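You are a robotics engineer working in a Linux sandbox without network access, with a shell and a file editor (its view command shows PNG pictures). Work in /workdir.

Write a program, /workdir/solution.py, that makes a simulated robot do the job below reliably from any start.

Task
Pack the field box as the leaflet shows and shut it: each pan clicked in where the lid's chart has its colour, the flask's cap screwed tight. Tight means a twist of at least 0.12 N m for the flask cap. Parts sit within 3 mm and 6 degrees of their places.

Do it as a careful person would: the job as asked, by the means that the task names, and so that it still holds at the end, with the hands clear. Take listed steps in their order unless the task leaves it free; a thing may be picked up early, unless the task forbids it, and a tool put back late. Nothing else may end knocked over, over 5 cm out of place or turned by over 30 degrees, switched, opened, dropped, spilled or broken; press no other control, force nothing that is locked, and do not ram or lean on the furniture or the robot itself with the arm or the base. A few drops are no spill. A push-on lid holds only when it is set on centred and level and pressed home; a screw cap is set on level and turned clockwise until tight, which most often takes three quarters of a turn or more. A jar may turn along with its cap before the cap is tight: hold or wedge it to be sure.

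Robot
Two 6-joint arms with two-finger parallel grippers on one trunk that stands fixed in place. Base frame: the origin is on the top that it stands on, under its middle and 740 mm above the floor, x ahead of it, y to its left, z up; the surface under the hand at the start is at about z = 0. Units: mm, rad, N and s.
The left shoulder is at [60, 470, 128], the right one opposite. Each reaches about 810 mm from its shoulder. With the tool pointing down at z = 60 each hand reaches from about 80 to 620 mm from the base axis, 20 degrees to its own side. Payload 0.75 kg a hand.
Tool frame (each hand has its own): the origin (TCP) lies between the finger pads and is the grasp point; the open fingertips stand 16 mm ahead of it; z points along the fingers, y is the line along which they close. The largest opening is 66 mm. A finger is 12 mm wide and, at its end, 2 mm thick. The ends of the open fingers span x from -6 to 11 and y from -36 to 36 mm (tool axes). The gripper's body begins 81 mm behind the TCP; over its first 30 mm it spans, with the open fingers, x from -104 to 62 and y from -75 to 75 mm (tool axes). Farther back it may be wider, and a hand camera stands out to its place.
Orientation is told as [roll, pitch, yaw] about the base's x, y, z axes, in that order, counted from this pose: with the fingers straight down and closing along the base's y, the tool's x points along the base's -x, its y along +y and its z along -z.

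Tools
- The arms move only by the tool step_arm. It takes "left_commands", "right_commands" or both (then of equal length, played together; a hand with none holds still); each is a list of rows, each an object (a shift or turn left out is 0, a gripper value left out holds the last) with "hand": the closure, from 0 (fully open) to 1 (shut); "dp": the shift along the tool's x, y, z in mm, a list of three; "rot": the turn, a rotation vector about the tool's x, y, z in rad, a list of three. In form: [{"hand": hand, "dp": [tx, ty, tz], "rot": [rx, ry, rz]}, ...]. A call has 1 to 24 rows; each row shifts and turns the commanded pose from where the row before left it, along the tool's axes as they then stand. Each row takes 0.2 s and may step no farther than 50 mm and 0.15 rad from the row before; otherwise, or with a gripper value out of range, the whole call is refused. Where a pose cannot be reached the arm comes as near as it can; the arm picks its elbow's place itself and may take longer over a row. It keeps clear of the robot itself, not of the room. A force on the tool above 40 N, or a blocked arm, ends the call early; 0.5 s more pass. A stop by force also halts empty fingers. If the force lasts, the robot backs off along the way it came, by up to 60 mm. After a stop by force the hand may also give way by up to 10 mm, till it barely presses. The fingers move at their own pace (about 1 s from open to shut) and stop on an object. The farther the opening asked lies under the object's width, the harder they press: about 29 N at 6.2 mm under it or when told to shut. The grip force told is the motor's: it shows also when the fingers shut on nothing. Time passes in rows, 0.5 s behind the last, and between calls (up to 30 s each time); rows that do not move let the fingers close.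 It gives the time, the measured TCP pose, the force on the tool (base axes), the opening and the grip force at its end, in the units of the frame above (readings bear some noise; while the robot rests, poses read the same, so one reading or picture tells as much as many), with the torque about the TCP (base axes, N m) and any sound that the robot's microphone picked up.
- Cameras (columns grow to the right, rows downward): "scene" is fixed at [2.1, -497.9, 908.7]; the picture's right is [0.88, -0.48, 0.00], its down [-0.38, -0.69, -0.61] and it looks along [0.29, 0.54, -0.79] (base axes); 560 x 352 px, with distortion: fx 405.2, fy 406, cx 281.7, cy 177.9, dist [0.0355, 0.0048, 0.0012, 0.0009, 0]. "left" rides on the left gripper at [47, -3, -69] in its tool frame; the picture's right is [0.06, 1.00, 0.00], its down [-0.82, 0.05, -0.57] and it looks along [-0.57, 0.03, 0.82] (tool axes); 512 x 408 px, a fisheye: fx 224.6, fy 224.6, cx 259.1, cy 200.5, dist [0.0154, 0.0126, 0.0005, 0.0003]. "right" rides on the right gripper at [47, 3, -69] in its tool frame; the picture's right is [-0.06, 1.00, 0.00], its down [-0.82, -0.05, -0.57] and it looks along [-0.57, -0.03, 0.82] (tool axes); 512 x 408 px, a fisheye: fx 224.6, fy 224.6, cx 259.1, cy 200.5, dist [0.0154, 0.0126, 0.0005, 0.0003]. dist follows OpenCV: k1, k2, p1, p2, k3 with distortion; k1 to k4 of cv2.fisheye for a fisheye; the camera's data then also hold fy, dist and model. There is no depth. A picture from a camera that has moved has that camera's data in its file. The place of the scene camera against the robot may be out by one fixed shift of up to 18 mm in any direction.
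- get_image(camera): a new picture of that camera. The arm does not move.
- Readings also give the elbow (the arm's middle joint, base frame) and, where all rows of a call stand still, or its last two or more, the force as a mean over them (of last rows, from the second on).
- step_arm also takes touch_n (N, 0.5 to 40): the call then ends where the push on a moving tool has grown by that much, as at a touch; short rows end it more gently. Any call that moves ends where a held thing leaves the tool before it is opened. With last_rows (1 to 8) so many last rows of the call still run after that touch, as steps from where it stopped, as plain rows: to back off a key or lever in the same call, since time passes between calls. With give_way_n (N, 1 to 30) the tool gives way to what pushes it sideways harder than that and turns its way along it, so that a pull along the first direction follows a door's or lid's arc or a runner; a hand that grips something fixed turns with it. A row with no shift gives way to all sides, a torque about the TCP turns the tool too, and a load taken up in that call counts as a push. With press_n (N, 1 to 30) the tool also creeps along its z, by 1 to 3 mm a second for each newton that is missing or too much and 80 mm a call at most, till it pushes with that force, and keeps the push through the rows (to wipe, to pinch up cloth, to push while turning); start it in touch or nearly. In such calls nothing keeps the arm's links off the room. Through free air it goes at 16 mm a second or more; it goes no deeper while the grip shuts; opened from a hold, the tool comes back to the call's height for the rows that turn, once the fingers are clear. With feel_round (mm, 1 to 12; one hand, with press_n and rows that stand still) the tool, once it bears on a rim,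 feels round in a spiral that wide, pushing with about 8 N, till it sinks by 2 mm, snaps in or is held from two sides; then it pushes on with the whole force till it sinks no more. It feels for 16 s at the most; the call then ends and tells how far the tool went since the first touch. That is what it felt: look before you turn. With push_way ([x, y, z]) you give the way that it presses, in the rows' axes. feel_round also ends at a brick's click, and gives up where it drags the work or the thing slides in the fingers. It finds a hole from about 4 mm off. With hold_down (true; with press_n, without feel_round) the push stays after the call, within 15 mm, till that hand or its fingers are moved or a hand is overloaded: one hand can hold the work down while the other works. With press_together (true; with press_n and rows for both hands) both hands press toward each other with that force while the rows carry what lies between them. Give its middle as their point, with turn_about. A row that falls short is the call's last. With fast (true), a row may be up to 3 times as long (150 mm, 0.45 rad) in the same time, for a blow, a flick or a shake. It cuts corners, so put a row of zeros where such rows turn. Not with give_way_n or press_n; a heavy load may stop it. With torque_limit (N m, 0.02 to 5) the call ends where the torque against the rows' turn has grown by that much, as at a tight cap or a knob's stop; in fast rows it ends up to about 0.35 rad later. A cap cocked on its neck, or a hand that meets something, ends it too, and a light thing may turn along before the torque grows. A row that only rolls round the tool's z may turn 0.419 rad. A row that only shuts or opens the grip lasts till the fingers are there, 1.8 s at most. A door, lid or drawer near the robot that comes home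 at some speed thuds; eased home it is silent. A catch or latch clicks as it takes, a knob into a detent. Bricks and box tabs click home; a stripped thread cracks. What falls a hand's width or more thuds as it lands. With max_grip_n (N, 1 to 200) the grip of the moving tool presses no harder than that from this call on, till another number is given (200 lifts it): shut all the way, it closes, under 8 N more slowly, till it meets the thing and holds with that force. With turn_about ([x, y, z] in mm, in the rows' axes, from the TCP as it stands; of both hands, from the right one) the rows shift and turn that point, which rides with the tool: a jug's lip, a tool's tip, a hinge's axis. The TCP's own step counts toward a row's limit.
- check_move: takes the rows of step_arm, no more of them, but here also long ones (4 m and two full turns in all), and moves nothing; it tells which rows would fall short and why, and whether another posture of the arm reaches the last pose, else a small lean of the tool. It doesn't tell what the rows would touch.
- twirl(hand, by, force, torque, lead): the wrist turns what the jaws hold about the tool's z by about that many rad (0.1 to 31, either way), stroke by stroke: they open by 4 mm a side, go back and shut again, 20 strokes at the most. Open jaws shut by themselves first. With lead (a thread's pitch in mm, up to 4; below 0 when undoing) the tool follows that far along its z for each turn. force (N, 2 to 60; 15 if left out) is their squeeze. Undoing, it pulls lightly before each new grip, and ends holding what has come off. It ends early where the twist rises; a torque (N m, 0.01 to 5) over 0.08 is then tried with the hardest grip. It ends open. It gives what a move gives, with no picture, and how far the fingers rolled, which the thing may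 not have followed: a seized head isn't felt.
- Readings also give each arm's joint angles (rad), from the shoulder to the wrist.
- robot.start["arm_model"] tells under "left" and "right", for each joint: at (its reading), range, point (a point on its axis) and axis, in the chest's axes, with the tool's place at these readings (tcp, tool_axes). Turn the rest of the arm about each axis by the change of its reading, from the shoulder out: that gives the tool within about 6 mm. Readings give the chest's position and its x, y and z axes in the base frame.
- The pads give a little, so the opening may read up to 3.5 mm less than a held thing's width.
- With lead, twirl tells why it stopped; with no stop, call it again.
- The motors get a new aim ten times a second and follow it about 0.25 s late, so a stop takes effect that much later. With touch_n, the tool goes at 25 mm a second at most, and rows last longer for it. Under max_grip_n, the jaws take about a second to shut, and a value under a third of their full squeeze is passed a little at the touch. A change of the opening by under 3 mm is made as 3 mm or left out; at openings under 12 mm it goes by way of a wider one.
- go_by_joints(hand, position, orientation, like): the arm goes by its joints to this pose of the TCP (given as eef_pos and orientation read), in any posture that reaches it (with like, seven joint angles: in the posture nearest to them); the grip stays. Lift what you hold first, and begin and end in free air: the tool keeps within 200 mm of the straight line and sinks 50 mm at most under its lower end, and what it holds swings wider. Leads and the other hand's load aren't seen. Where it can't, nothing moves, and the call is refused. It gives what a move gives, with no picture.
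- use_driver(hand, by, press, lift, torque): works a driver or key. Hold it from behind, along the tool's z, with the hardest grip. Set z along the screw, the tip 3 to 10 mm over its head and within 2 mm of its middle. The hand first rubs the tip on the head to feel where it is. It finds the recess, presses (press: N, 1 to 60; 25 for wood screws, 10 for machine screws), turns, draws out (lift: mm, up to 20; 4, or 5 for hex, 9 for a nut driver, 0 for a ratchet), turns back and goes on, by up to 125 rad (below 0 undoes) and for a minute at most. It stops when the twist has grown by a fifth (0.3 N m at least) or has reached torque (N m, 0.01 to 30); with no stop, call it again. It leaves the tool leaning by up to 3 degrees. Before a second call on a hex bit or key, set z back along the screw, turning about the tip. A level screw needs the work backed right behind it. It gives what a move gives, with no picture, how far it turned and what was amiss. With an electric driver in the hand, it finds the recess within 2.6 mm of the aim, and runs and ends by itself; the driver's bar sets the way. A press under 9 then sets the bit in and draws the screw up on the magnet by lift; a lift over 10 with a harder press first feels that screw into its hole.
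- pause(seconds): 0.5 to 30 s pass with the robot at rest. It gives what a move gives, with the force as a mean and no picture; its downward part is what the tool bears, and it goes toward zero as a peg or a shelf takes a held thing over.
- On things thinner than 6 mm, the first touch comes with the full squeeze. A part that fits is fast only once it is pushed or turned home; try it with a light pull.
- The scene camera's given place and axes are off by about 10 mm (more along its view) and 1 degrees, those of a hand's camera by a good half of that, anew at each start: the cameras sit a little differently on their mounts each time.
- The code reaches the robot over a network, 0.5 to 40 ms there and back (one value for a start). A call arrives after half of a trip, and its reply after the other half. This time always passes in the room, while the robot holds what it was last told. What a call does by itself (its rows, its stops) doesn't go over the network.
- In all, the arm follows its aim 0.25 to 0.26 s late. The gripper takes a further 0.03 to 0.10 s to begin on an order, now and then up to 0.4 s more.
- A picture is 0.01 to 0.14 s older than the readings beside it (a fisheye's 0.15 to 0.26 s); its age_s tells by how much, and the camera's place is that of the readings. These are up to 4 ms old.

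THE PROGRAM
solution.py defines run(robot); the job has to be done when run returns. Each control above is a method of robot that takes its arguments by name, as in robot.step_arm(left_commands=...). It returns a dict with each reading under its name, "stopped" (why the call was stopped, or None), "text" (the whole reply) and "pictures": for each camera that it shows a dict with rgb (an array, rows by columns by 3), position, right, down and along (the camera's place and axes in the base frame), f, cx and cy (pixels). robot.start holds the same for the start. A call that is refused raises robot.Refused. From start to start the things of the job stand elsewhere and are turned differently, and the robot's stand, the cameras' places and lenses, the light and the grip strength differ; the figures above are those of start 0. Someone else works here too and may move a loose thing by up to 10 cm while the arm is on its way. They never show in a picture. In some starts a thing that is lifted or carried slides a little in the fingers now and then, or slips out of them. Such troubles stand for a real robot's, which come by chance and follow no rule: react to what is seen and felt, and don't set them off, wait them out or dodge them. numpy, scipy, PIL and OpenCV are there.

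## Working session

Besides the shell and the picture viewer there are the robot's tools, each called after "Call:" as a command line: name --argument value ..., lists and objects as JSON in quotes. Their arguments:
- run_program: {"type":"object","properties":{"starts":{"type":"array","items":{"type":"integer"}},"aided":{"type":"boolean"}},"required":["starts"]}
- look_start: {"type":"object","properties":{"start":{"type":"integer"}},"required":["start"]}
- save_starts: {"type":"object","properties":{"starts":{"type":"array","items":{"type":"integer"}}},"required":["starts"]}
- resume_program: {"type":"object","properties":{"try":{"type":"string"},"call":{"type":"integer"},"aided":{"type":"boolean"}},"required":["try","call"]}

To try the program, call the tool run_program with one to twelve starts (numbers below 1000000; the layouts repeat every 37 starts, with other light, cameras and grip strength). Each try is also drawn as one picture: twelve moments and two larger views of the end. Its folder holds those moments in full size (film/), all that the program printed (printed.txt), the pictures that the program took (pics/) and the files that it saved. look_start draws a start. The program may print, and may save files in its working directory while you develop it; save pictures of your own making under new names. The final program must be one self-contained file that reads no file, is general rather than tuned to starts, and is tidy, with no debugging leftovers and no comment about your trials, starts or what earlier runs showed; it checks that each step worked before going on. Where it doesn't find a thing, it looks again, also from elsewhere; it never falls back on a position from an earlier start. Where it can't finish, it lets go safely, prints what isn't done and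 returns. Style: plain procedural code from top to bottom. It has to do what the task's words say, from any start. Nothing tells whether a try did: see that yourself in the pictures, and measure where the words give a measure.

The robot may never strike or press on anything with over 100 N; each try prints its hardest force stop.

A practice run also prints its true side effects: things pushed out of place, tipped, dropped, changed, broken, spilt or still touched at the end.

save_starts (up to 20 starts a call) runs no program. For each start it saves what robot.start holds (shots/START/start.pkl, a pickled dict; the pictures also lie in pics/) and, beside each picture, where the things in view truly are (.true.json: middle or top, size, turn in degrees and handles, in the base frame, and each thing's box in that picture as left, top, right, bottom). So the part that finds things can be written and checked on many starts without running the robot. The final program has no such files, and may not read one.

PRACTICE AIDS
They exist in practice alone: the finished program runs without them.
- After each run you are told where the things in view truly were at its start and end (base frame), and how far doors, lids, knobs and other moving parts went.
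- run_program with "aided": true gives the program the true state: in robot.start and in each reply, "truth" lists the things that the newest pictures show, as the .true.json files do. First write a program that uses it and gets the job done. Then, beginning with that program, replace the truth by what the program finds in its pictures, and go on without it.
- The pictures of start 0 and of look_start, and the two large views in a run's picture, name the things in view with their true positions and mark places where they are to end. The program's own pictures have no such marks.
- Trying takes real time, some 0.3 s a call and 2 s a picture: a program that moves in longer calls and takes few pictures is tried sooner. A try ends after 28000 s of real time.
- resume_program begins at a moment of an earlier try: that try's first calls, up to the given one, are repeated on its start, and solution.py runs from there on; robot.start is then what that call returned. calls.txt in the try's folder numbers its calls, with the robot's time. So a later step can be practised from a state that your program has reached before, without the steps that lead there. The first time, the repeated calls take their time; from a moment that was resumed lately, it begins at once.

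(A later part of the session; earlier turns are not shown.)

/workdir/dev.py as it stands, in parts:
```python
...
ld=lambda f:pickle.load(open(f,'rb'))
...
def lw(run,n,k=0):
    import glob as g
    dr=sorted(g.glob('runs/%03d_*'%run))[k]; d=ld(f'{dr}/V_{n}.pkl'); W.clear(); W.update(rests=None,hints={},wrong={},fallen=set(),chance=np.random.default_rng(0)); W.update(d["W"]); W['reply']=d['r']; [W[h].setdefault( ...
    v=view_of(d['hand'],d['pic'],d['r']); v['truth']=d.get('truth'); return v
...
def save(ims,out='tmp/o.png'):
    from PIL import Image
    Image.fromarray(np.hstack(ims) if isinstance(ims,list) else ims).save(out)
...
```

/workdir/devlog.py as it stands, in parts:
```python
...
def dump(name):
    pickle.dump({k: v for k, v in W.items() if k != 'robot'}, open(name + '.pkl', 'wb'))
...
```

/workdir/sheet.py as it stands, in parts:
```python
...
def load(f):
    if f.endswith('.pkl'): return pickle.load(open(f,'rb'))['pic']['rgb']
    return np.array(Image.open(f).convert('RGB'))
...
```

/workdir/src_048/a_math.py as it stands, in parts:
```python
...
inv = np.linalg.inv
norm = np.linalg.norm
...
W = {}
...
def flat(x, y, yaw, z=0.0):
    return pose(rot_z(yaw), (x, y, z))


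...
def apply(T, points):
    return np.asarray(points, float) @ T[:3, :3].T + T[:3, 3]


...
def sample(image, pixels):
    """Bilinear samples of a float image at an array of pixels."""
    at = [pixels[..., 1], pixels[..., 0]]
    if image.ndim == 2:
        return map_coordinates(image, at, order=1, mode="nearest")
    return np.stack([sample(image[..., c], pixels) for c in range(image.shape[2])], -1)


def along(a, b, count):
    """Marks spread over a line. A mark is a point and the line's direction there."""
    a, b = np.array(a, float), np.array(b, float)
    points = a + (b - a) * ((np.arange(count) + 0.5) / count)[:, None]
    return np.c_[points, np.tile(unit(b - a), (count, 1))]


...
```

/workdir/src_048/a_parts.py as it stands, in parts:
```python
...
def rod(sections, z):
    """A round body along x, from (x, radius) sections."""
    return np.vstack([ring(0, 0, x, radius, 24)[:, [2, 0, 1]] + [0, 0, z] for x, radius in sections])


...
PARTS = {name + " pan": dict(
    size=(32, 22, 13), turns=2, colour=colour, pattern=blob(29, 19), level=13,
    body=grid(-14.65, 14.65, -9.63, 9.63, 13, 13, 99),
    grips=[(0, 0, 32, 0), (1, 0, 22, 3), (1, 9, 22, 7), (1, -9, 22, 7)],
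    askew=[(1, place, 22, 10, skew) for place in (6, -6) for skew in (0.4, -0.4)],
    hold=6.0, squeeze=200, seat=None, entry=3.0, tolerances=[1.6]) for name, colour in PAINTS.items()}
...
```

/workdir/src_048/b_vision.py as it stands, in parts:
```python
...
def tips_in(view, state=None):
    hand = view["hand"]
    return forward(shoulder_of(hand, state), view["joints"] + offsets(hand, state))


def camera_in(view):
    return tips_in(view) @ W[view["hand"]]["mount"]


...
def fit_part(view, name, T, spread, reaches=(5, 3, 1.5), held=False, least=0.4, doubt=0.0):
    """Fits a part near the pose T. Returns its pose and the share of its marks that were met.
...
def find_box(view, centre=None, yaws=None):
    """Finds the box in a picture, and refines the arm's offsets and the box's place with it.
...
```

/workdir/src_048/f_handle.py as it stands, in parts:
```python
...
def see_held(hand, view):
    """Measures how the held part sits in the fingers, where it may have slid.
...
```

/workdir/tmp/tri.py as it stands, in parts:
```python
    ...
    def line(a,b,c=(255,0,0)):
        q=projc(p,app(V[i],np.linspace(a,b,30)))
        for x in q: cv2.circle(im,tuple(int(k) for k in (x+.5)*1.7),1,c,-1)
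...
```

```bash
cd /workdir && grep -n "def fit_part" -A62 src/b_vision.py | cut -d- -f2-; grep -n "def look_from" -B2 -A40 src/e_survey.py | cut -d- -f2-; grep -n "def in_sight" -A22 src/b_vision.py | cut -d- -f2-; grep -n "fallen" src/*.py
```

```text
316:def fit_part(view, name, T, spread, reaches=(5, 3, 1.5), held=False, least=0.4, doubt=0.0):
    """Fits a part near the pose T. Returns its pose and the share of its marks that were met.

    `spread` is how far it may be off, in its own axes or, if it is held, in the hand's.
    If fewer than the share `least` of its marks are in sight, each that lacks counts as `doubt`.
    """
    camera, share, scale = camera_in(view), 0, 1
    middle = pose((inv(T) @ tips_in(view))[:3, :3] if held else None, (0, 0, PARTS[name]["size"][2] / 2))
    if held and name == "sponge":
        scale = np.where(abs(middle[:3, 1]) > 0.7, (view["opening"] + 0.3) / np.array(PARTS[name]["size"]), 1)
    start, y, on_dark = T @ middle, np.zeros(6), held or support(T[:3, 3]) != TRAY_FLOOR

    def placed(y):
        return start @ from_vector(y * spread) @ inv(middle)

    for reaches in (reaches, reaches[1:]):
        groups = part_features(view, name, apply(inv(placed(y)), camera[:3, 3]), on_dark, scale)
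        total = count_of(groups)
        groups = in_view(view, placed(y), groups, lid_solids() + covers(name))
        if not groups:
            return T, 0
        y, _, met = fit(view["lens"], groups, lambda y: inv(camera) @ placed(y), y, reaches)
        lacking = max(0, least * total - count_of(groups))
        share = (met + doubt * lacking) / (count_of(groups) + lacking)
    return placed(y), share


def fit_lying(view, name, T):
    """Fits a part that lies near the pose T. One that has fallen may lie on top of something, or aslant."""
    if name == "brush" and (W["rests"] is None or norm((T - W["rests"])[:2, 3]) < 40):
        T = raised(T, REST_HEIGHT)
    depth = 0.5 if name == "brush" or camera_in(view)[2, 3] > 200 else 2
    found, share = fit_part(view, name, T, [5, 5, depth, 0.01, 0.01, 0.3], least=1, doubt=0.5)
    if name in W["fallen"] and share < 0.8:
        other, more = fit_part(view, name, T, [6, 6, 10, 0.2, 0.2, 0.3], least=1, doubt=0.5)
        if more > share + 0.1 and other[2, 3] > T[2, 3] - 3:
            return other, more
    return levelled(found), share


def covers(name):
    """The packed parts that may hide a part, but for pans from each other."""
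    return [s for other in W["boxed"] if other != name and not (other in PANS and name in PANS)
            for s in part_solids(other, place_of(other), 0.5 if other in PANS else 2.5)]


def box_features(view):
    """The ribs, walls, chart and packed parts that should be in plain sight, in the box's frame."""
    box, held = box_pose(), W[view["hand"]]["held"]
    eye = apply(inv(box), camera_in(view)[:3, 3])
    solids = lid_solids() + (part_solids(held[0], tips_in(view) @ held[1], 1.5) if held else [])
    facing = ((eye - WALL_FEET[:, :3]) * np.cross(WALL_FEET[:, 3:], [0, 0, 1])).sum(1) > 0.3 * eye[2]
    ribs, walls = (marks[norm(marks[:, :2] - eye[:2], axis=1) < 2 * eye[2]] for marks in (RIBS, WALL_FEET[facing]))
    groups = in_view(view, box, [(ribs, view["grey"], True), (walls, view["grey"], False)],
                     sum((part_solids(name, place_of(name), 2.5) for name in W["boxed"]), solids))
    others = in_view(view, box, [(moved(inv(box) @ lid_pose(W["lid"]), PATCHES), view["pale"], False)], solids)
    for name, T in W["boxed"].items():
        if "body" in PARTS[name] and norm(T[:2, 3] - eye[:2]) < 2 * eye[2]:
            marks = silhouette(apply(T, PARTS[name]["body"]), eye, 2 if name in PANS else 6)
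            image = contrast_image(view, PARTS[name]["colour"])
            others += in_view(view, box, [(marks, image, False)], solids + covers(name))
    every = 1 + count_of(others) // 120
    return groups + [(marks[::every], image, ridge) for marks, image, ridge in others]


27:def look_from(hand, x, y, z=HIGH, turn=0.0):
    """A picture from above a point, or from as near to there as the arm can get, with the wrist turned."""
    call_on(hand)
    points, solids = carried_points(hand), obstacles()
    for share, more in itertools.product((0, 0.15, 0.3, 0.5), (0, 0.5, -0.5, 1, -1)):
        toward = np.array([x + share * (260 - x), y + share * (SIDE[hand] * 100 - y)]) - SHOULDER[hand][:2]
        place = SHOULDER[hand][:2] + unit(toward) * np.clip(norm(toward), 230, np.sqrt(585 ** 2 - (z + 88) ** 2))
        T = down_at(*place, z, np.arctan2(toward[1], toward[0]) + turn + more)
        if within_reach(hand, T) and clearances(hand, [joints_for(hand, T)], points, solids)[0] > 0:
            break
    travel(hand, T)
    return look(hand)


def spot_parts(view, names, seen):
    """Adds the parts that a picture shows better than those before it to `seen`."""
    plan = map_of(view, camera_in(view)[:3, 3], 220, 16)
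    for name in names:
        if seen.get(name, (0,))[0] < 0.9:
            seen[name] = max(seen.get(name, (0.6, None)), find_part(view, plan, name), key=first)


def search_for(name):
    """Looks for a part from above: first where it was last known to be, then all over the table."""
    hint, seen = W["hints"].get(name), {}
    places = [np.array([x, y]) for y in (330, -330, 150, -130, 20, 480, -480) for x in (190, 370)]
    if hint is not None:
        places = [hint] + sorted(places, key=lambda place: norm(place - hint))
    for place, turn in itertools.product(places, (0.9, -0.9)):
        spot_parts(look_from(nearest_hand(place), *place, HIGH, turn), [name], seen)
        if seen[name][0] > 0.75:
            break
    note("search", name, seen[name][0], None if seen[name][1] is None else to_vector(seen[name][1]) * DEG, truth(name))  #dev
    if seen[name][1] is None:
        W["wrong"].pop(name, None)
        raise Trouble("the %s was not found" % name)
    W["loose"][name] = seen[name][1]
    return True


def read_chart(views):
102:def in_sight(view, camera, points, solids=()):
    pixels = project(view["lens"], apply(inv(camera), points))
    return (sample(open_pixels(view), pixels) > 0.99) & ~hidden(camera[:3, 3], points, solids)


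def balanced(view):
    """The picture without its colour cast."""
    if "balanced" not in view:
        pixels = cv2.blur(view["rgb"], (3, 3))[open_pixels(view) > 0] + 3
        pixels = pixels[pixels.max(1) < 252]
        pixels = pixels[pixels.min(1) >= np.percentile(pixels.min(1), 90)]
        view["balanced"] = (view["rgb"] + 3) / np.median(pixels / pixels.mean(1, keepdims=True), 0)
    return view["balanced"]


def white_of(view):
    return np.percentile(balanced(view)[::4, ::4].min(2), 97)


def hue_axis(hue):
    return np.cos(np.radians(hue - np.array([0, 120, 240], np.float32))) / 1.5


src/b_vision.py:344:    """Fits a part that lies near the pose T. One that has fallen may lie on top of something, or aslant."""
src/b_vision.py:349:    if name in W["fallen"] and share < 0.8:
src/d_motion.py:45:        W["fallen"].add(held[0])
src/f_handle.py:269:        W["fallen"].add(name)
src/h_job.py:57:             boxed={}, loose={}, hints={}, wrong={}, fallen=set(), failed={}, sounds=[],
```

```bash
cd /workdir && cat > tmp/bias.py <<'E'
import re,sys,glob,pickle,numpy as np
np.set_printoptions(precision=1,suppress=True,linewidth=200)
S={'white gouache tube':(56.05,26.6),'water flask':(104.5,42.3),'pocket sponge':(104.25,-12.3),'pink eraser':(85,-54.3),'pocket brush':(-45.4,-52.4),'mixing insert':(-46.2,14.6)}
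P=['lemon','tangerine','vermilion','opera','mauve','azure','lagoon','leaf green','earth brown','black']
for i,p in enumerate(P): S[p+' pan']=(-100.2+27*(i%5),(40.15,-10.15)[i//5])
sets=[]
for f in sorted(glob.glob('ends/*.txt')):
    for l in open(f):
        sets.append({m[0].strip():np.array(eval(m[1]))[:2] for m in re.findall(r'([a-z ]+) middle (\[[^\]]*\])',l.split(':',1)[1])})
if len(sys.argv)>1:
  for d in sorted(glob.glob('runs/04[678]_*')):
    n=max(int(f.split('_')[-1][:-4]) for f in glob.glob(d+'/V_*.pkl')); s={}
    for k in (n-2,n-1,n):
        s.update({t['name']:np.array(t['centre'][:2]) for t in pickle.load(open(f'{d}/V_{k}.pkl','rb'))['truth']})
    sets.append(s)
E={k:[] for k in list(S)[:6]}
for d in sets:
    ks=[k for k in d if k.endswith(' pan') and k in S]
    A=np.array([d[k] for k in ks]);B=np.array([S[k] for k in ks]);a,b=A.mean(0),B.mean(0)
    U,_,V=np.linalg.svd((B-b).T@(A-a));R=U@V
    for k in E:
        if k in d:E[k].append(R@(d[k]-a)+b-S[k])
for k,v in E.items():
    v=np.array(v);print(k,len(v),'mean',v.mean(0),'sd',v.std(0),'max %.1f'%np.linalg.norm(v,axis=1).max());print('   u',v[:,0]);print('   v',v[:,1])
E
python3 tmp/bias.py 1; grep -n '"brush": dict' -A14 src/a_parts.py
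```

```text
white gouache tube 24 mean [-0.1  0.2] sd [0.7 1. ] max 2.1
   u [-0.7  0.3  0.4  0.4  0.1 -0.9 -0.8  0.1 -0.   0.5  0.1  1.1 -0.3 -1.4 -0.3 -0.7  1.7 -0.3 -1.1  0.3 -0.8 -1.  -0.5  0.8]
   v [ 1.9  1.7 -0.2 -0.3  1.4 -0.7  0.5  1.4  0.6  0.6  1.3  0.1 -1.2  0.7  1.5 -1.3 -0.1 -0.1 -0.3  0.6  0.2 -0.3 -1.  -1.9]
water flask 24 mean [-0.8 -0.2] sd [0.3 0.5] max 1.4
   u [-1.2 -0.7 -0.7 -0.7 -1.2 -0.6 -1.  -0.6 -0.5 -0.6 -1.4 -0.6 -1.1 -0.7 -0.5 -0.3 -0.8 -1.  -1.2 -0.6 -0.7 -0.7 -1.4 -0.6]
   v [ 0.2  0.8  0.2  0.5 -0.2 -0.7 -0.7 -0.2 -0.5 -0.9  0.2 -0.4 -0.2 -0.2  0.4 -1.  -0.5 -0.2 -0.2  0.1  0.1 -0.   0.2 -0.9]
pocket sponge 24 mean [-0.5  0.3] sd [0.6 0.8] max 2.0
   u [-0.3 -0.  -0.1 -0.6  0.  -0.6 -1.4 -1.1 -0.8 -1.5  0.  -1.5 -0.2  0.2 -0.4  0.3 -1.3 -0.9  0.5 -0.4 -1.2  0.6  0.4 -0.6]
   v [ 0.6  1.5  0.8 -0.1  1.6  0.9 -1.   0.2  0.5 -1.   0.7 -0.2  0.6 -0.3  1.9 -0.6  0.1  0.2  0.  -0.3  1.6  0.6 -0.3 -0.3]
pink eraser 24 mean [-0.4  0.2] sd [0.8 0.7] max 2.0
   u [ 0.2  1.2 -1.  -0.6 -0.9 -0.7 -0.7  0.6  0.  -0.5 -0.5  0.4 -0.2 -0.9  0.1 -1.2 -1.7  1.2 -0.7  0.4  0.  -1.3 -0.3 -1.6]
   v [-0.3 -0.  -0.2  0.3  0.1  0.6  1.2 -0.2 -1.   0.8  0.1 -0.1 -0.   1.5  0.8 -0.4 -1.1 -0.4 -0.1  1.3  0.4  1.2  0.4 -0.2]
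pocket brush 24 mean [0.7 0.3] sd [1.3 0.5] max 3.6
   u [-0.5 -0.1  0.1  2.7  0.7 -0.3  1.7 -0.4 -0.  -0.1  0.4  0.7  0.7  2.4  0.3 -0.3  3.6  0.3  2.1 -1.3  3.   0.1  2.3 -0.2]
   v [ 0.1  0.4  1.2  1.   1.   0.8  0.5  0.7  0.9 -0.1 -0.7  0.4  0.3  0.4  0.  -0.6  0.3  0.1  0.5  0.4  0.2 -0.3  0.6 -0.4]
mixing insert 24 mean [-0.1  0.5] sd [0.4 0.7] max 1.9
   u [-0.4 -0.4  0.1  0.5  0.1  0.5 -0.1  0.5 -0.7 -0.2 -1.  -0.4  0.   0.4 -0.5  0.1  0.  -0.6 -0.1  0.   0.3 -0.5 -0.7 -0. ]
   v [ 1.3  0.7 -0.8  1.4 -0.1 -0.2  1.1  1.1  0.3 -0.   0.3  1.5 -0.2  0.9  0.  -0.4  1.2  0.6 -0.3  0.4  1.8  0.6  0.6  0.6]
129:    "brush": dict(
130-        size=(135, 11, 11), turns=1, colour=(1, (0.35, 1), (0.2, 9)), pattern=blob(104, 10, -15.5), level=14,
131-        body=rod([(-67.5, 3.3), (-65.5, 5.3), (33, 5.45), (35, 4)], 5.5),
132-        edges=along((35, -2.5, 10.5), (35, 2.5, 10.5), 4), repeats=[(-32.5, 0, PI)],
133-        badge=(grid(38, 46, -2.5, 2.5, 8, 8), (47, (0.3, 1), (0.1, 9))),
134-        grips=[(1, 0, 11, 0), (1, -50, 11, 1), (1, 12, 11, 0.3)],
135-        hold=1.5, squeeze=200, seat=flat(-45.4, -52.4, 0, 10), entry=6.0, tolerances=[1.2, 1.5, 2.2]),
136-    "eraser": dict(
137-        size=(40, 18, 16), turns=2, colour=(4, (0.18, 0.45), (0.4, 9)), pattern=blob(40, 18, gap=5), level=10,
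138-        body=rounded_block(40, 18, 16, 1.5), grips=[(0, 0, 40, 0), (1, 0, 18, 0)],
139-        hold=7.0, squeeze=15, seat=flat(85, -54.3, 0, FLOOR), entry=5.0),
140-    "insert": dict(
141-        size=(162, 52, 11), turns=2, colour=None, pattern=(lines(WELL_RIMS), lines(WELL_WALLS)), level=11,
142-        ridges=sides((-63, 25, 11), (63, 25, 11), 14), edges=WELL_ENDS,
143-        repeats=[(44, 0, 0), (-44, 0, 0)], badge=(grid(-60, 60, -18, 18, 5, 5, 6), WHITE),
```

```bash
cd /workdir && sed -n 135,235p src/f_handle.py; grep -n "def part_features" -A34 src/b_vision.py | cut -d- -f2-
```

```text
        locate_box(hand)
    return box_shift(before) < 10


def sight(hand):
    """Looks at the held part and the box. Returns the box's pose as this arm sees it, or None."""
    view = look(hand)
    see_held(hand, view)
    return find_box(view)


def seat_for(hand):
    """The seat for the held part, and the pose to come down to it from."""
    (name, H), across = W[hand]["held"], W[hand]["across"]
    cost, seat = best_seat(hand, name, inv(H), across, tips(hand), round_part(name))
    if cost == np.inf:
        raise Trouble("the %s cannot be put in as it is held" % name)
    return seat, way_in(hand, name, box_pose() @ seat, inv(H), across + 5, round_part(name))[1]


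def bring(hand):
    """Carries the held part to just over its seat, with an eye on the box. Returns the seat."""
    for _ in range(4):
        travel(hand, seat_for(hand)[1], 125)
        if not box_stayed(hand):
            continue
        seat, gate = seat_for(hand)
        travel(hand, gate)
        before = W["state"][18:]
        box = sight(hand)
        if box is None:
            locate_box(hand)
        elif box_shift(before) < 10:
            name, H = W[hand]["held"]
            move_to(hand, raised(box @ seat @ inv(H), rise_of(name)))
            entry = PARTS[name]["entry"]
            settle(hand, raised(box @ seat @ inv(H), entry + 4), 1.2, H[:3, 3], 3, dip=entry / 2 + 4)
            return seat
    raise Trouble("the box was not where it was expected")


def aim_at(hand, seat):
    """From a new picture, the pose that puts the held part on a seat, and the part's foot in the hand."""
    before = W["state"][18:]
    box = sight(hand)
    if box is None or box_shift(before) > 15:
        raise Trouble("the box was lost from sight")
    H = W[hand]["held"][1]
    name = W[hand]["held"][0]  #dev
    note("hover", to_vector(inv(box @ seat) @ tips(hand) @ H) * DEG, (inv(H))[:3, 3], truth(name))  #dev
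    return box @ seat @ inv(H), H[:3, 3]


def snapped(since):
    """Whether something has snapped in since so many sounds were heard, and has not popped out again."""
    sounds = [sound for sound in W["sounds"][since:] if any(word in sound for word in ("snap", "click", "pop"))]
    return bool(sounds) and sounds[-1].rfind("pop") < max(sounds[-1].rfind("snap"), sounds[-1].rfind("click"))


def press_home(hand, point, most):
    """Pushes down harder and harder, until something snaps in or gives way. Returns whether it snapped."""
    since, start, stance = len(W["sounds"]), tips(hand), joints(hand)
    for _ in range(10):
        lack = most - force_on(hand)[2]
        if lack < 1 or miss_of(tips(hand), start, point)[2] < -3.5:
            break
        stopped = bear(hand, np.clip(lack, 4, 10), point, stance)
        note("  press", miss_of(tips(hand), start, point) * DEG, force_on(hand))  #dev
        if stopped or snapped(since):
            break
    relax(hand)
    return snapped(since)


def set_down(hand, seat):
    """Lowers the held part into its seat; a pan is pressed as hard as the grip holds it."""
    name, since = W[hand]["held"][0], len(W["sounds"])
    entry, tolerances = PARTS[name]["entry"], PARTS[name].get("tolerances", [2.2])
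    for shift in ((0, 0), (0, 0), (0.8, 0.6), (-0.8, -0.6), (0.8, -0.6), (-0.8, 0.6), (0, 0)):
        goal, point = aim_at(hand, seat @ flat(*shift, 0))
        height = max(1, PARTS[name].get("clear", CLEAR_OF_RIBS) - seat[2, 3] - inv(W[hand]["held"][1])[2, 3])
        settle(hand, raised(goal, entry + 2), 0.7, point, dip=entry / 2 + 2)
        lower(hand, raised(goal, height), point)
        if name not in PANS:
            relax(hand)
        elif snapped(since) or press_home(hand, point, 27):
            return
        for tolerance in tolerances:
            goal, point = aim_at(hand, seat)
            miss = miss_of(tips(hand), goal, point)
            if miss[2] - height > max(1.5, entry / 2 - 1):
                break
            if norm(miss[:2]) < tolerance and abs(miss[5]) < (0.02 * tolerance if name == "tube" else 0.07):
                return
            if tolerance < tolerances[-1]:
                settle(hand, raised(goal, height + 0.5), 0.6, point, 3, 0)
        move_to(hand, raised(tips(hand), entry + 4 - miss[2]), learn=0)
    raise Trouble("the %s does not go into its place" % name)


def push_pan(hand, name, T):
262:def part_features(view, name, eye, on_dark, scale=1):
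    """Groups of (marks, image, is a ridge) that a part shows to an eye in its own frame."""
    part = PARTS[name]
    if name == "tube":
        return [(tube_features(eye, on_dark), view["grey"], False)]
    groups = [(part[kind], view["grey"], kind == "ridges") for kind in ("edges", "ridges") if kind in part]
    if "body" in part:
        groups.append((silhouette(part["body"] * scale, eye), contrast_image(view, part["colour"]), False))
    return groups


def count_of(groups):
    return sum(len(marks) for marks, _, _ in groups)


def fit(lens, groups, seen_from, y, reaches):
    """Fits a pose with six standard normal parameters to the lines in a picture.

    Returns the parameters, their information, and how many marks were met.
    """
    def errors(y):
        T = seen_from(y)
        return np.concatenate([line_errors(lens, moved(T, marks), found)[contrast > 0.02]
                               for (marks, _, _), (found, contrast) in zip(groups, traced)])

    for reach in reaches:
        traced = [trace(lens, image, moved(seen_from(y), marks), reach, ridge) for marks, image, ridge in groups]
        y, info = solve(errors, y, np.ones(6), reach / 2.5)
    middle = apply(seen_from(y), np.vstack([g[0] for g in groups])[:, :3].mean(0))
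    return y, info, (abs(errors(y)) < max(BLUR, 0.75 * lens["f"] / norm(middle))).sum()


def best_shift(lens, groups, seen_from, reach):
    """The level shift of the marks, up to `reach`, with which they meet a picture's lines best."""
    shifts = grid(-reach, reach, -reach, reach, spacing=1.2)
```

```bash
cd /workdir && cat > tmp/br.py <<'E'
import sys; sys.path.insert(0,'.')
from dev import *
import dev
P=['lemon','tangerine','vermilion','opera','mauve','azure','lagoon','leaf green','earth brown']
S={p+' pan':(-100.2+27*(i%5),(40.15,-10.15)[i//5]) for i,p in enumerate(P)}
def inbox(truth,name):
    d={t['name']:t for t in truth}
    ks=[k for k in d if k in S]
    k=[k for k in d if name in k]
    if len(ks)<4 or not k: return None
    A=np.array([d[k]['centre'][:2] for k in ks]);B=np.array([S[k] for k in ks]);a,b=A.mean(0),B.mean(0)
    U,_,V=np.linalg.svd((B-b).T@(A-a))
    return np.r_[U@V@(d[k[0]]['centre'][:2]-a)+b,d[k[0]]['centre'][2]]
if __name__=='__main__':
  idx=[]
  for run in (46,47,48):
    for k,dr in enumerate(sorted(glob.glob('runs/%03d_*'%run))):
        N=max(int(f.split('_')[-1][:-4]) for f in glob.glob(dr+'/V_*.pkl'))
        prev=None;out=[]
        for n in range(N-45,N+1):
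            d=ld(f'{dr}/V_{n}.pkl');h=d['W'][d['hand']]['held']
            held=bool(h) and h[0]=='brush'
            after='brush' in d['W']['boxed'] and prev
            prev=held
            if held or after:
                v=lw(run,n,k);dev.note=lambda *a:0
                t=inbox(v['truth'],'brush')
                if t is None or abs(t[0]+45)>15 or abs(t[1]+52)>15: continue
                idx.append((run,k,n,held))
                if held:
                    try: see_held(v['hand'],v)
                    except Trouble: continue
                    box=find_box(v)
                    if box is None: continue
                    c=apply(inv(box)@tips_in(v)@W[v['hand']]['held'][1],[0,0,5.5])
                    out.append('h%d true %.1f z%.0f err %.1f'%(n,t[0]+45.4,t[2],c[0]-t[0]))
                else:
                    box=find_box(v);T,sh=fit_part(v,'brush',box@W['seats']['brush'],[2,2,1,.02,.02,.1],(4,2,1))
                    c=apply(inv(box)@T,[0,0,5.5]); out.append('A%d true %.1f err %.1f'%(n,t[0]+45.4,c[0]-t[0]))
        H=None
        print(dr[5:],' | '.join(out[-5:]))
  pickle.dump(idx,open('tmp/bridx.pkl','wb'))
E
python3 tmp/br.py
```

```text
046_start12 h98 true -0.7 z70 err -2.1 | h99 true 1.4 z28 err -2.0 | h100 true 1.4 z17 err -2.3 | A101 true 0.4 err -1.7
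046_start14 h110 true 0.7 z16 err 0.5 | h111 true -2.1 z22 err 0.3 | h112 true -0.2 z26 err -0.3 | h113 true 0.7 z17 err 0.2 | A114 true 0.7 err -0.5
046_start18 h107 true -1.2 z66 err -1.4 | h108 true 0.7 z26 err -1.0 | h109 true 0.7 z17 err -1.6 | A110 true 0.7 err -1.7
046_start5 h123 true 1.5 z26 err -1.2 | h124 true 2.4 z19 err -1.3 | A125 true 2.4 err -1.6
047_start16 h106 true 2.1 z65 err -2.7 | h107 true 2.1 z26 err -3.9 | h108 true 3.1 z18 err -0.7 | h109 true 1.1 z18 err -1.4 | A110 true 0.1 err -2.4
047_start19 h94 true -0.4 z67 err -0.6 | h95 true 0.8 z28 err -1.5 | h96 true -0.3 z19 err -0.9 | A97 true -0.2 err -0.9
047_start20 h96 true 1.6 z67 err -2.0 | h97 true 2.6 z26 err -2.9 | h98 true 3.6 z18 err -2.9 | A99 true 3.6 err -3.1
047_start21 h102 true 0.4 z21 err -0.6 | h103 true -0.6 z26 err -0.0 | h104 true 1.3 z16 err 0.1 | h105 true 0.4 z17 err -0.6 | A106 true 0.3 err -0.1
047_start22 h97 true 0.6 z66 err -2.2 | h98 true 2.0 z27 err -1.9 | h99 true 2.1 z18 err -2.0 | A100 true 2.1 err -1.9
048_start11 h106 true 2.7 z67 err 1.0 | h107 true -0.3 z29 err 1.6 | h108 true -2.3 z16 err 0.3 | h109 true -1.3 z18 err 0.8 | A110 true -1.3 err -0.1
048_start13 h96 true 1.3 z69 err -2.2 | h97 true 1.3 z28 err -2.2 | h98 true 2.7 z17 err -1.2 | h99 true 2.7 z19 err -1.5 | A100 true 2.7 err -1.3
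048_start26 h99 true 0.1 z65 err -0.4 | h100 true 1.1 z27 err -0.8 | h101 true 0.1 z16 err -0.3 | A102 true 0.1 err -0.3
048_start31 h102 true 2.3 z27 err -1.9 | h103 true 0.3 z16 err -1.8 | h104 true 3.4 z20 err -2.0 | h105 true 1.3 z20 err -1.4 | A106 true 2.3 err -2.0
048_start32 h105 true 3.8 z66 err 0.1 | h106 true -1.2 z26 err -0.1 | h107 true -0.2 z16 err -0.8 | A108 true -0.2 err -0.6
```

```bash
cd /workdir && cat > tmp/br2.py <<'E'
import sys; sys.path.insert(0,'.'); sys.path.insert(0,'tmp')
from br import *
dev.note=lambda *a:0
rows=[]
for run,k,n,held in pickle.load(open('tmp/bridx.pkl','rb')):
    if held: continue
    v=lw(run,n,k); t=inbox(v['truth'],'brush'); box=find_box(v)
    T=box@flat(t[0],t[1],0,10)
    # the picture, laid out on the level plane through the brush's axis
    xs,ys=np.meshgrid(np.arange(-80,80,0.1),np.arange(9,-9,-0.2))
    P=np.stack([xs,ys,0*xs+5.5],-1).reshape(-1,3)
    im=sample(v['rgb'].astype(float),px(v,T,P)).reshape(*xs.shape,3)
    im=(255*(im/np.percentile(im,99.5)).clip(0,1)**0.8).astype(np.uint8).copy()
    F,sh=fit_part(v,'brush',box@W['seats']['brush'],[2,2,1,.02,.02,.1],(4,2,1))
    eye=apply(inv(T),camera_in(v)[:3,3])
    for x in (-67.5,35,67.5): cv2.line(im,(int((x+80)*10),0),(int((x+80)*10),14),(0,255,0),1)
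    cv2.putText(im,'%d/%d err %.1f eye %s'%(run,k,(inv(T)@F)[0,3],eye.round()),(400,14),0,0.45,(255,255,0),1)
    rows.append(im)
save(np.vstack(rows))
E
python3 tmp/br2.py
```

```text
(no output)
```

View /workdir/tmp/o.png

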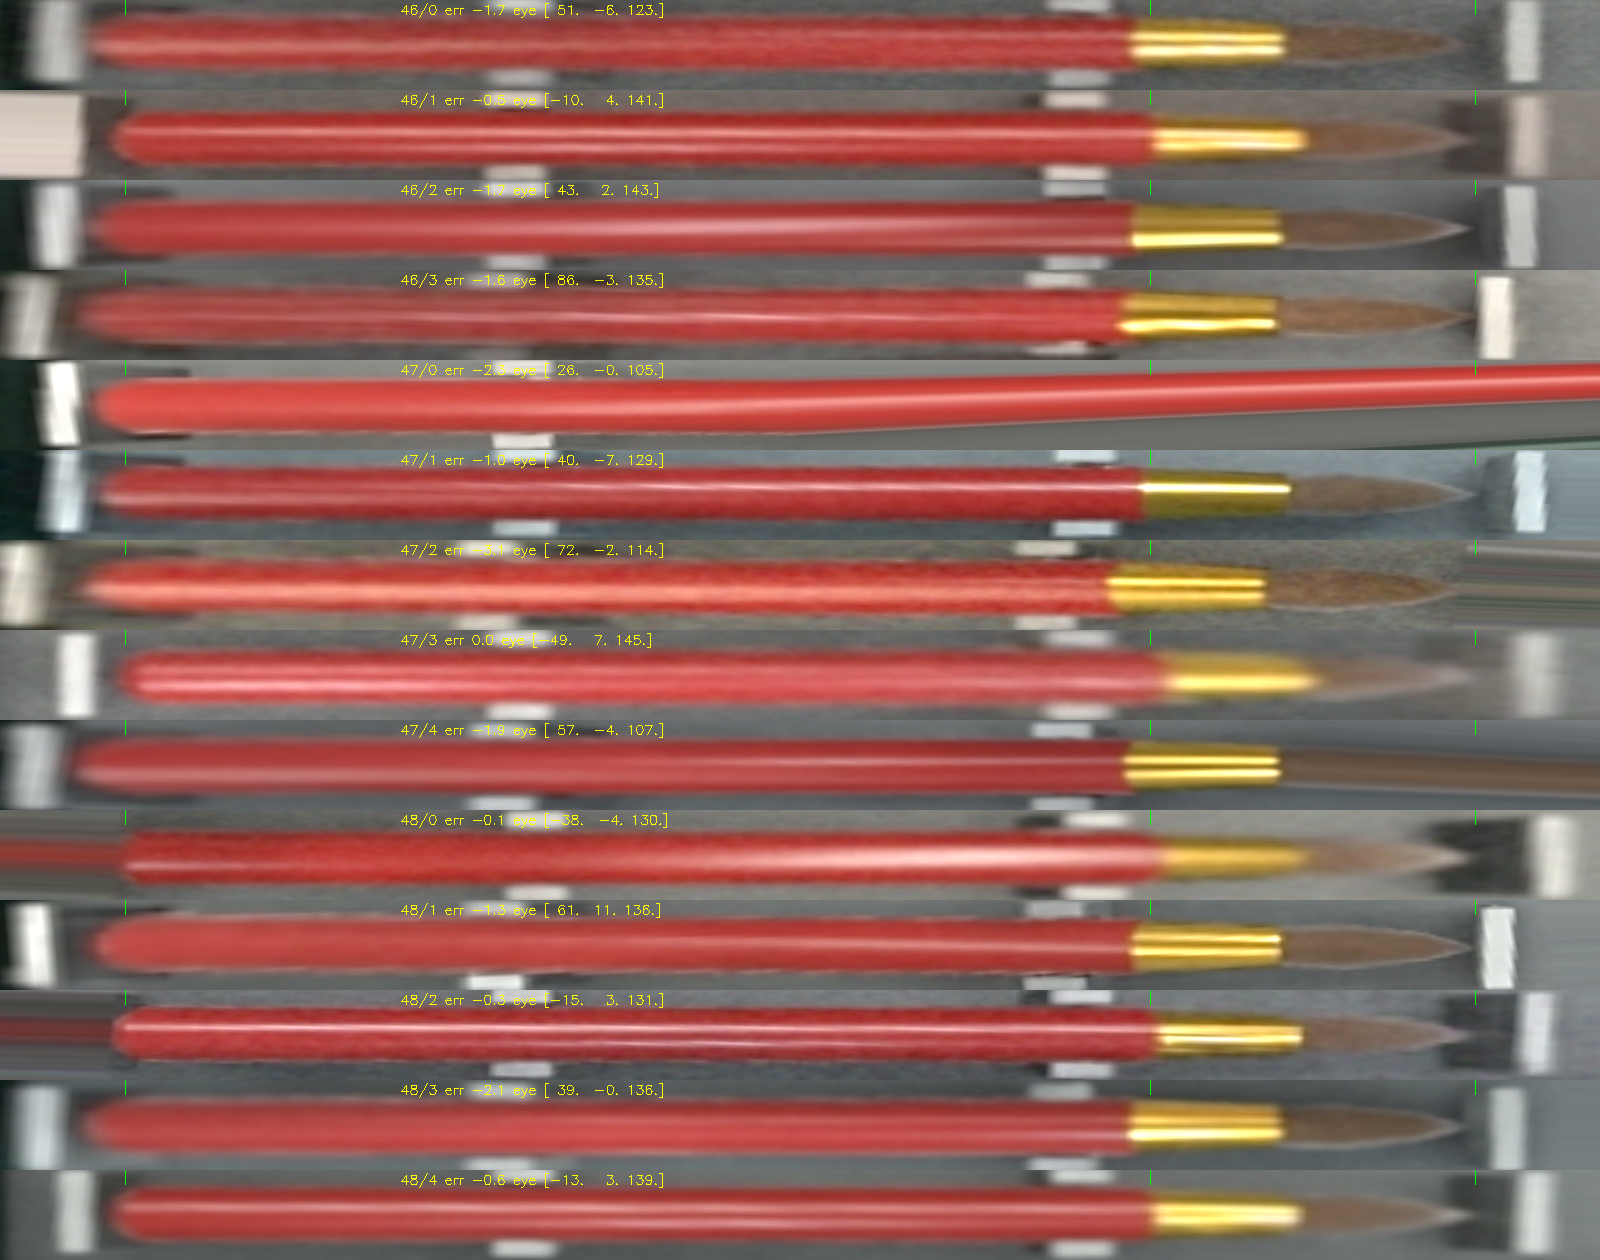

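```bash
cd /workdir && cat > tmp/br3.py <<'E'
import sys; sys.path.insert(0,'.'); sys.path.insert(0,'tmp')
from br import *
import copy
dev.note=lambda *a:0
items=[]
idx=pickle.load(open('tmp/bridx.pkl','rb'))
for run in (46,47,48):
    for k,dr in enumerate(sorted(glob.glob('runs/%03d_*'%run))):
        N=max(int(f.split('_')[-1][:-4]) for f in glob.glob(dr+'/V_*.pkl')); idx.append((run,k,N-1,None))
for run,k,n,held in idx:
    v=lw(run,n,k); t=inbox(v['truth'],'brush')
    if t is None: continue
    if held:
        try: see_held(v['hand'],v)
        except Trouble: continue
    box=find_box(v)
    if box is None: continue
    items.append((run,k,held,v,box,t,copy.deepcopy({a:b for a,b in W.items() if a!='robot'})))
def test(sections,fx,show=False):
    PARTS['brush']['body']=rod(sections,5.5); PARTS['brush']['edges']=along((fx,-2.5,10.3),(fx,2.5,10.3),4)
    E={True:[],False:[],None:[]}
    for run,k,held,v,box,t,w in items:
        W.clear();W.update(w)
        if held:
            H=W[v['hand']]['held'][1]
            T,sh=fit_part(v,'brush',tips_in(v)@H,[3,.8,1.5,.02,.005,.03],(4,2,1),True,.1)
        else: T,sh=fit_part(v,'brush',box@W['seats']['brush'],[2,2,1,.02,.02,.1],(4,2,1))
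        E[held].append(np.r_[apply(inv(box)@T,[0,0,5.5])-t,sh])
    print(sections,fx)
    for h in E:
        e=np.array(E[h]); print('    ',{True:'held',False:'after',None:'over'}[h],len(e),'mean',e.mean(0),'sd',e.std(0),'max u %.1f'%abs(e[:,0]).max())
        if show: print(e[:,0])
test([(-67.5, 3.3), (-65.5, 5.3), (33, 5.45), (35, 4)],35)
for R in (5.3,5.2,5.1):
  for x0,fx in ((-67.5,33.7),(-68,33.7),(-68.4,33.5)):
    test([(x0, 3.0), (x0+2, R-0.15), (fx-1, R), (fx, 4.4)],fx)
E
python3 tmp/br3.py
```

```text
[(-67.5, 3.3), (-65.5, 5.3), (33, 5.45), (35, 4)] 35
     held 53 mean [-0.98 -0.29 -1.73  0.94] sd [1.32 0.32 0.72 0.03] max u 4.3
     after 14 mean [-1.3  -0.15 -2.39  0.97] sd [0.91 0.39 0.91 0.02] max u 3.2
     over 14 mean [-1.05 -0.28 -0.84  0.97] sd [0.52 0.41 0.63 0.02] max u 1.6
[(-67.5, 3.0), (-65.5, 5.1499999999999995), (32.7, 5.3), (33.7, 4.4)] 33.7
     held 53 mean [ 0.01 -0.27 -0.09  0.94] sd [0.65 0.29 0.79 0.03] max u 2.0
     after 14 mean [-0.03 -0.14 -0.66  0.97] sd [0.47 0.37 0.99 0.02] max u 1.3
     over 14 mean [ 0.07 -0.24 -0.34  0.98] sd [0.49 0.4  0.64 0.02] max u 1.2
[(-68, 3.0), (-66, 5.1499999999999995), (32.7, 5.3), (33.7, 4.4)] 33.7
     held 53 mean [ 0.11 -0.28 -0.21  0.94] sd [0.67 0.3  0.8  0.03] max u 1.9
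     after 14 mean [ 0.15 -0.14 -0.83  0.97] sd [0.53 0.37 0.91 0.02] max u 1.2
     over 14 mean [ 0.11 -0.24 -0.38  0.97] sd [0.51 0.4  0.65 0.03] max u 1.5
[(-68.4, 3.0), (-66.4, 5.1499999999999995), (32.5, 5.3), (33.5, 4.4)] 33.5
     held 53 mean [ 0.36 -0.28 -0.25  0.95] sd [0.68 0.3  0.8  0.03] max u 2.3
     after 14 mean [ 0.41 -0.15 -0.91  0.97] sd [0.56 0.37 0.89 0.02] max u 1.2
     over 14 mean [ 0.35 -0.24 -0.41  0.97] sd [0.5  0.4  0.65 0.02] max u 1.7
[(-67.5, 3.0), (-65.5, 5.05), (32.7, 5.2), (33.7, 4.4)] 33.7
     held 53 mean [ 0.02 -0.28  0.79  0.94] sd [0.76 0.3  0.98 0.03] max u 2.8
     after 14 mean [ 0.28 -0.14  0.29  0.97] sd [0.45 0.36 0.85 0.02] max u 1.1
     over 14 mean [ 0.14 -0.21 -0.01  0.97] sd [0.47 0.4  0.67 0.02] max u 1.2
[(-68, 3.0), (-66, 5.05), (32.7, 5.2), (33.7, 4.4)] 33.7
     held 53 mean [ 0.09 -0.28  0.62  0.94] sd [0.84 0.3  1.06 0.03] max u 3.4
     after 14 mean [ 0.46 -0.15  0.1   0.98] sd [0.53 0.36 0.85 0.02] max u 1.5
     over 14 mean [ 0.21 -0.22 -0.04  0.97] sd [0.45 0.4  0.68 0.02] max u 1.4
[(-68.4, 3.0), (-66.4, 5.05), (32.5, 5.2), (33.5, 4.4)] 33.5
     held 53 mean [ 0.33 -0.28  0.57  0.95] sd [0.88 0.3  1.09 0.02] max u 3.7
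     after 14 mean [ 0.69 -0.15  0.1   0.98] sd [0.56 0.36 0.92 0.02] max u 1.9
     over 14 mean [ 0.41 -0.22 -0.08  0.97] sd [0.45 0.4  0.69 0.02] max u 1.6
[(-67.5, 3.0), (-65.5, 4.949999999999999), (32.7, 5.1), (33.7, 4.4)] 33.7
     held 53 mean [-0.03 -0.27  1.58  0.94] sd [1.31 0.3  1.34 0.03] max u 4.3
     after 14 mean [ 0.58 -0.14  1.22  0.98] sd [0.69 0.35 0.83 0.02] max u 2.6
     over 14 mean [ 0.24 -0.19  0.29  0.97] sd [0.44 0.4  0.69 0.02] max u 1.3
[(-68, 3.0), (-66, 4.949999999999999), (32.7, 5.1), (33.7, 4.4)] 33.7
     held 53 mean [ 0.04 -0.27  1.53  0.94] sd [1.4  0.31 1.5  0.03] max u 4.8
     after 14 mean [ 0.68 -0.14  1.18  0.97] sd [0.81 0.36 0.97 0.02] max u 3.0
     over 14 mean [ 0.28 -0.2   0.24  0.97] sd [0.43 0.4  0.71 0.02] max u 1.3
[(-68.4, 3.0), (-66.4, 4.949999999999999), (32.5, 5.1), (33.5, 4.4)] 33.5
     held 53 mean [ 0.25 -0.28  1.34  0.94] sd [1.43 0.31 1.52 0.03] max u 5.2
     after 14 mean [ 0.93 -0.15  1.16  0.98] sd [0.84 0.36 0.99 0.02] max u 3.3
     over 14 mean [ 0.47 -0.2   0.2   0.97] sd [0.41 0.4  0.72 0.02] max u 1.5
```

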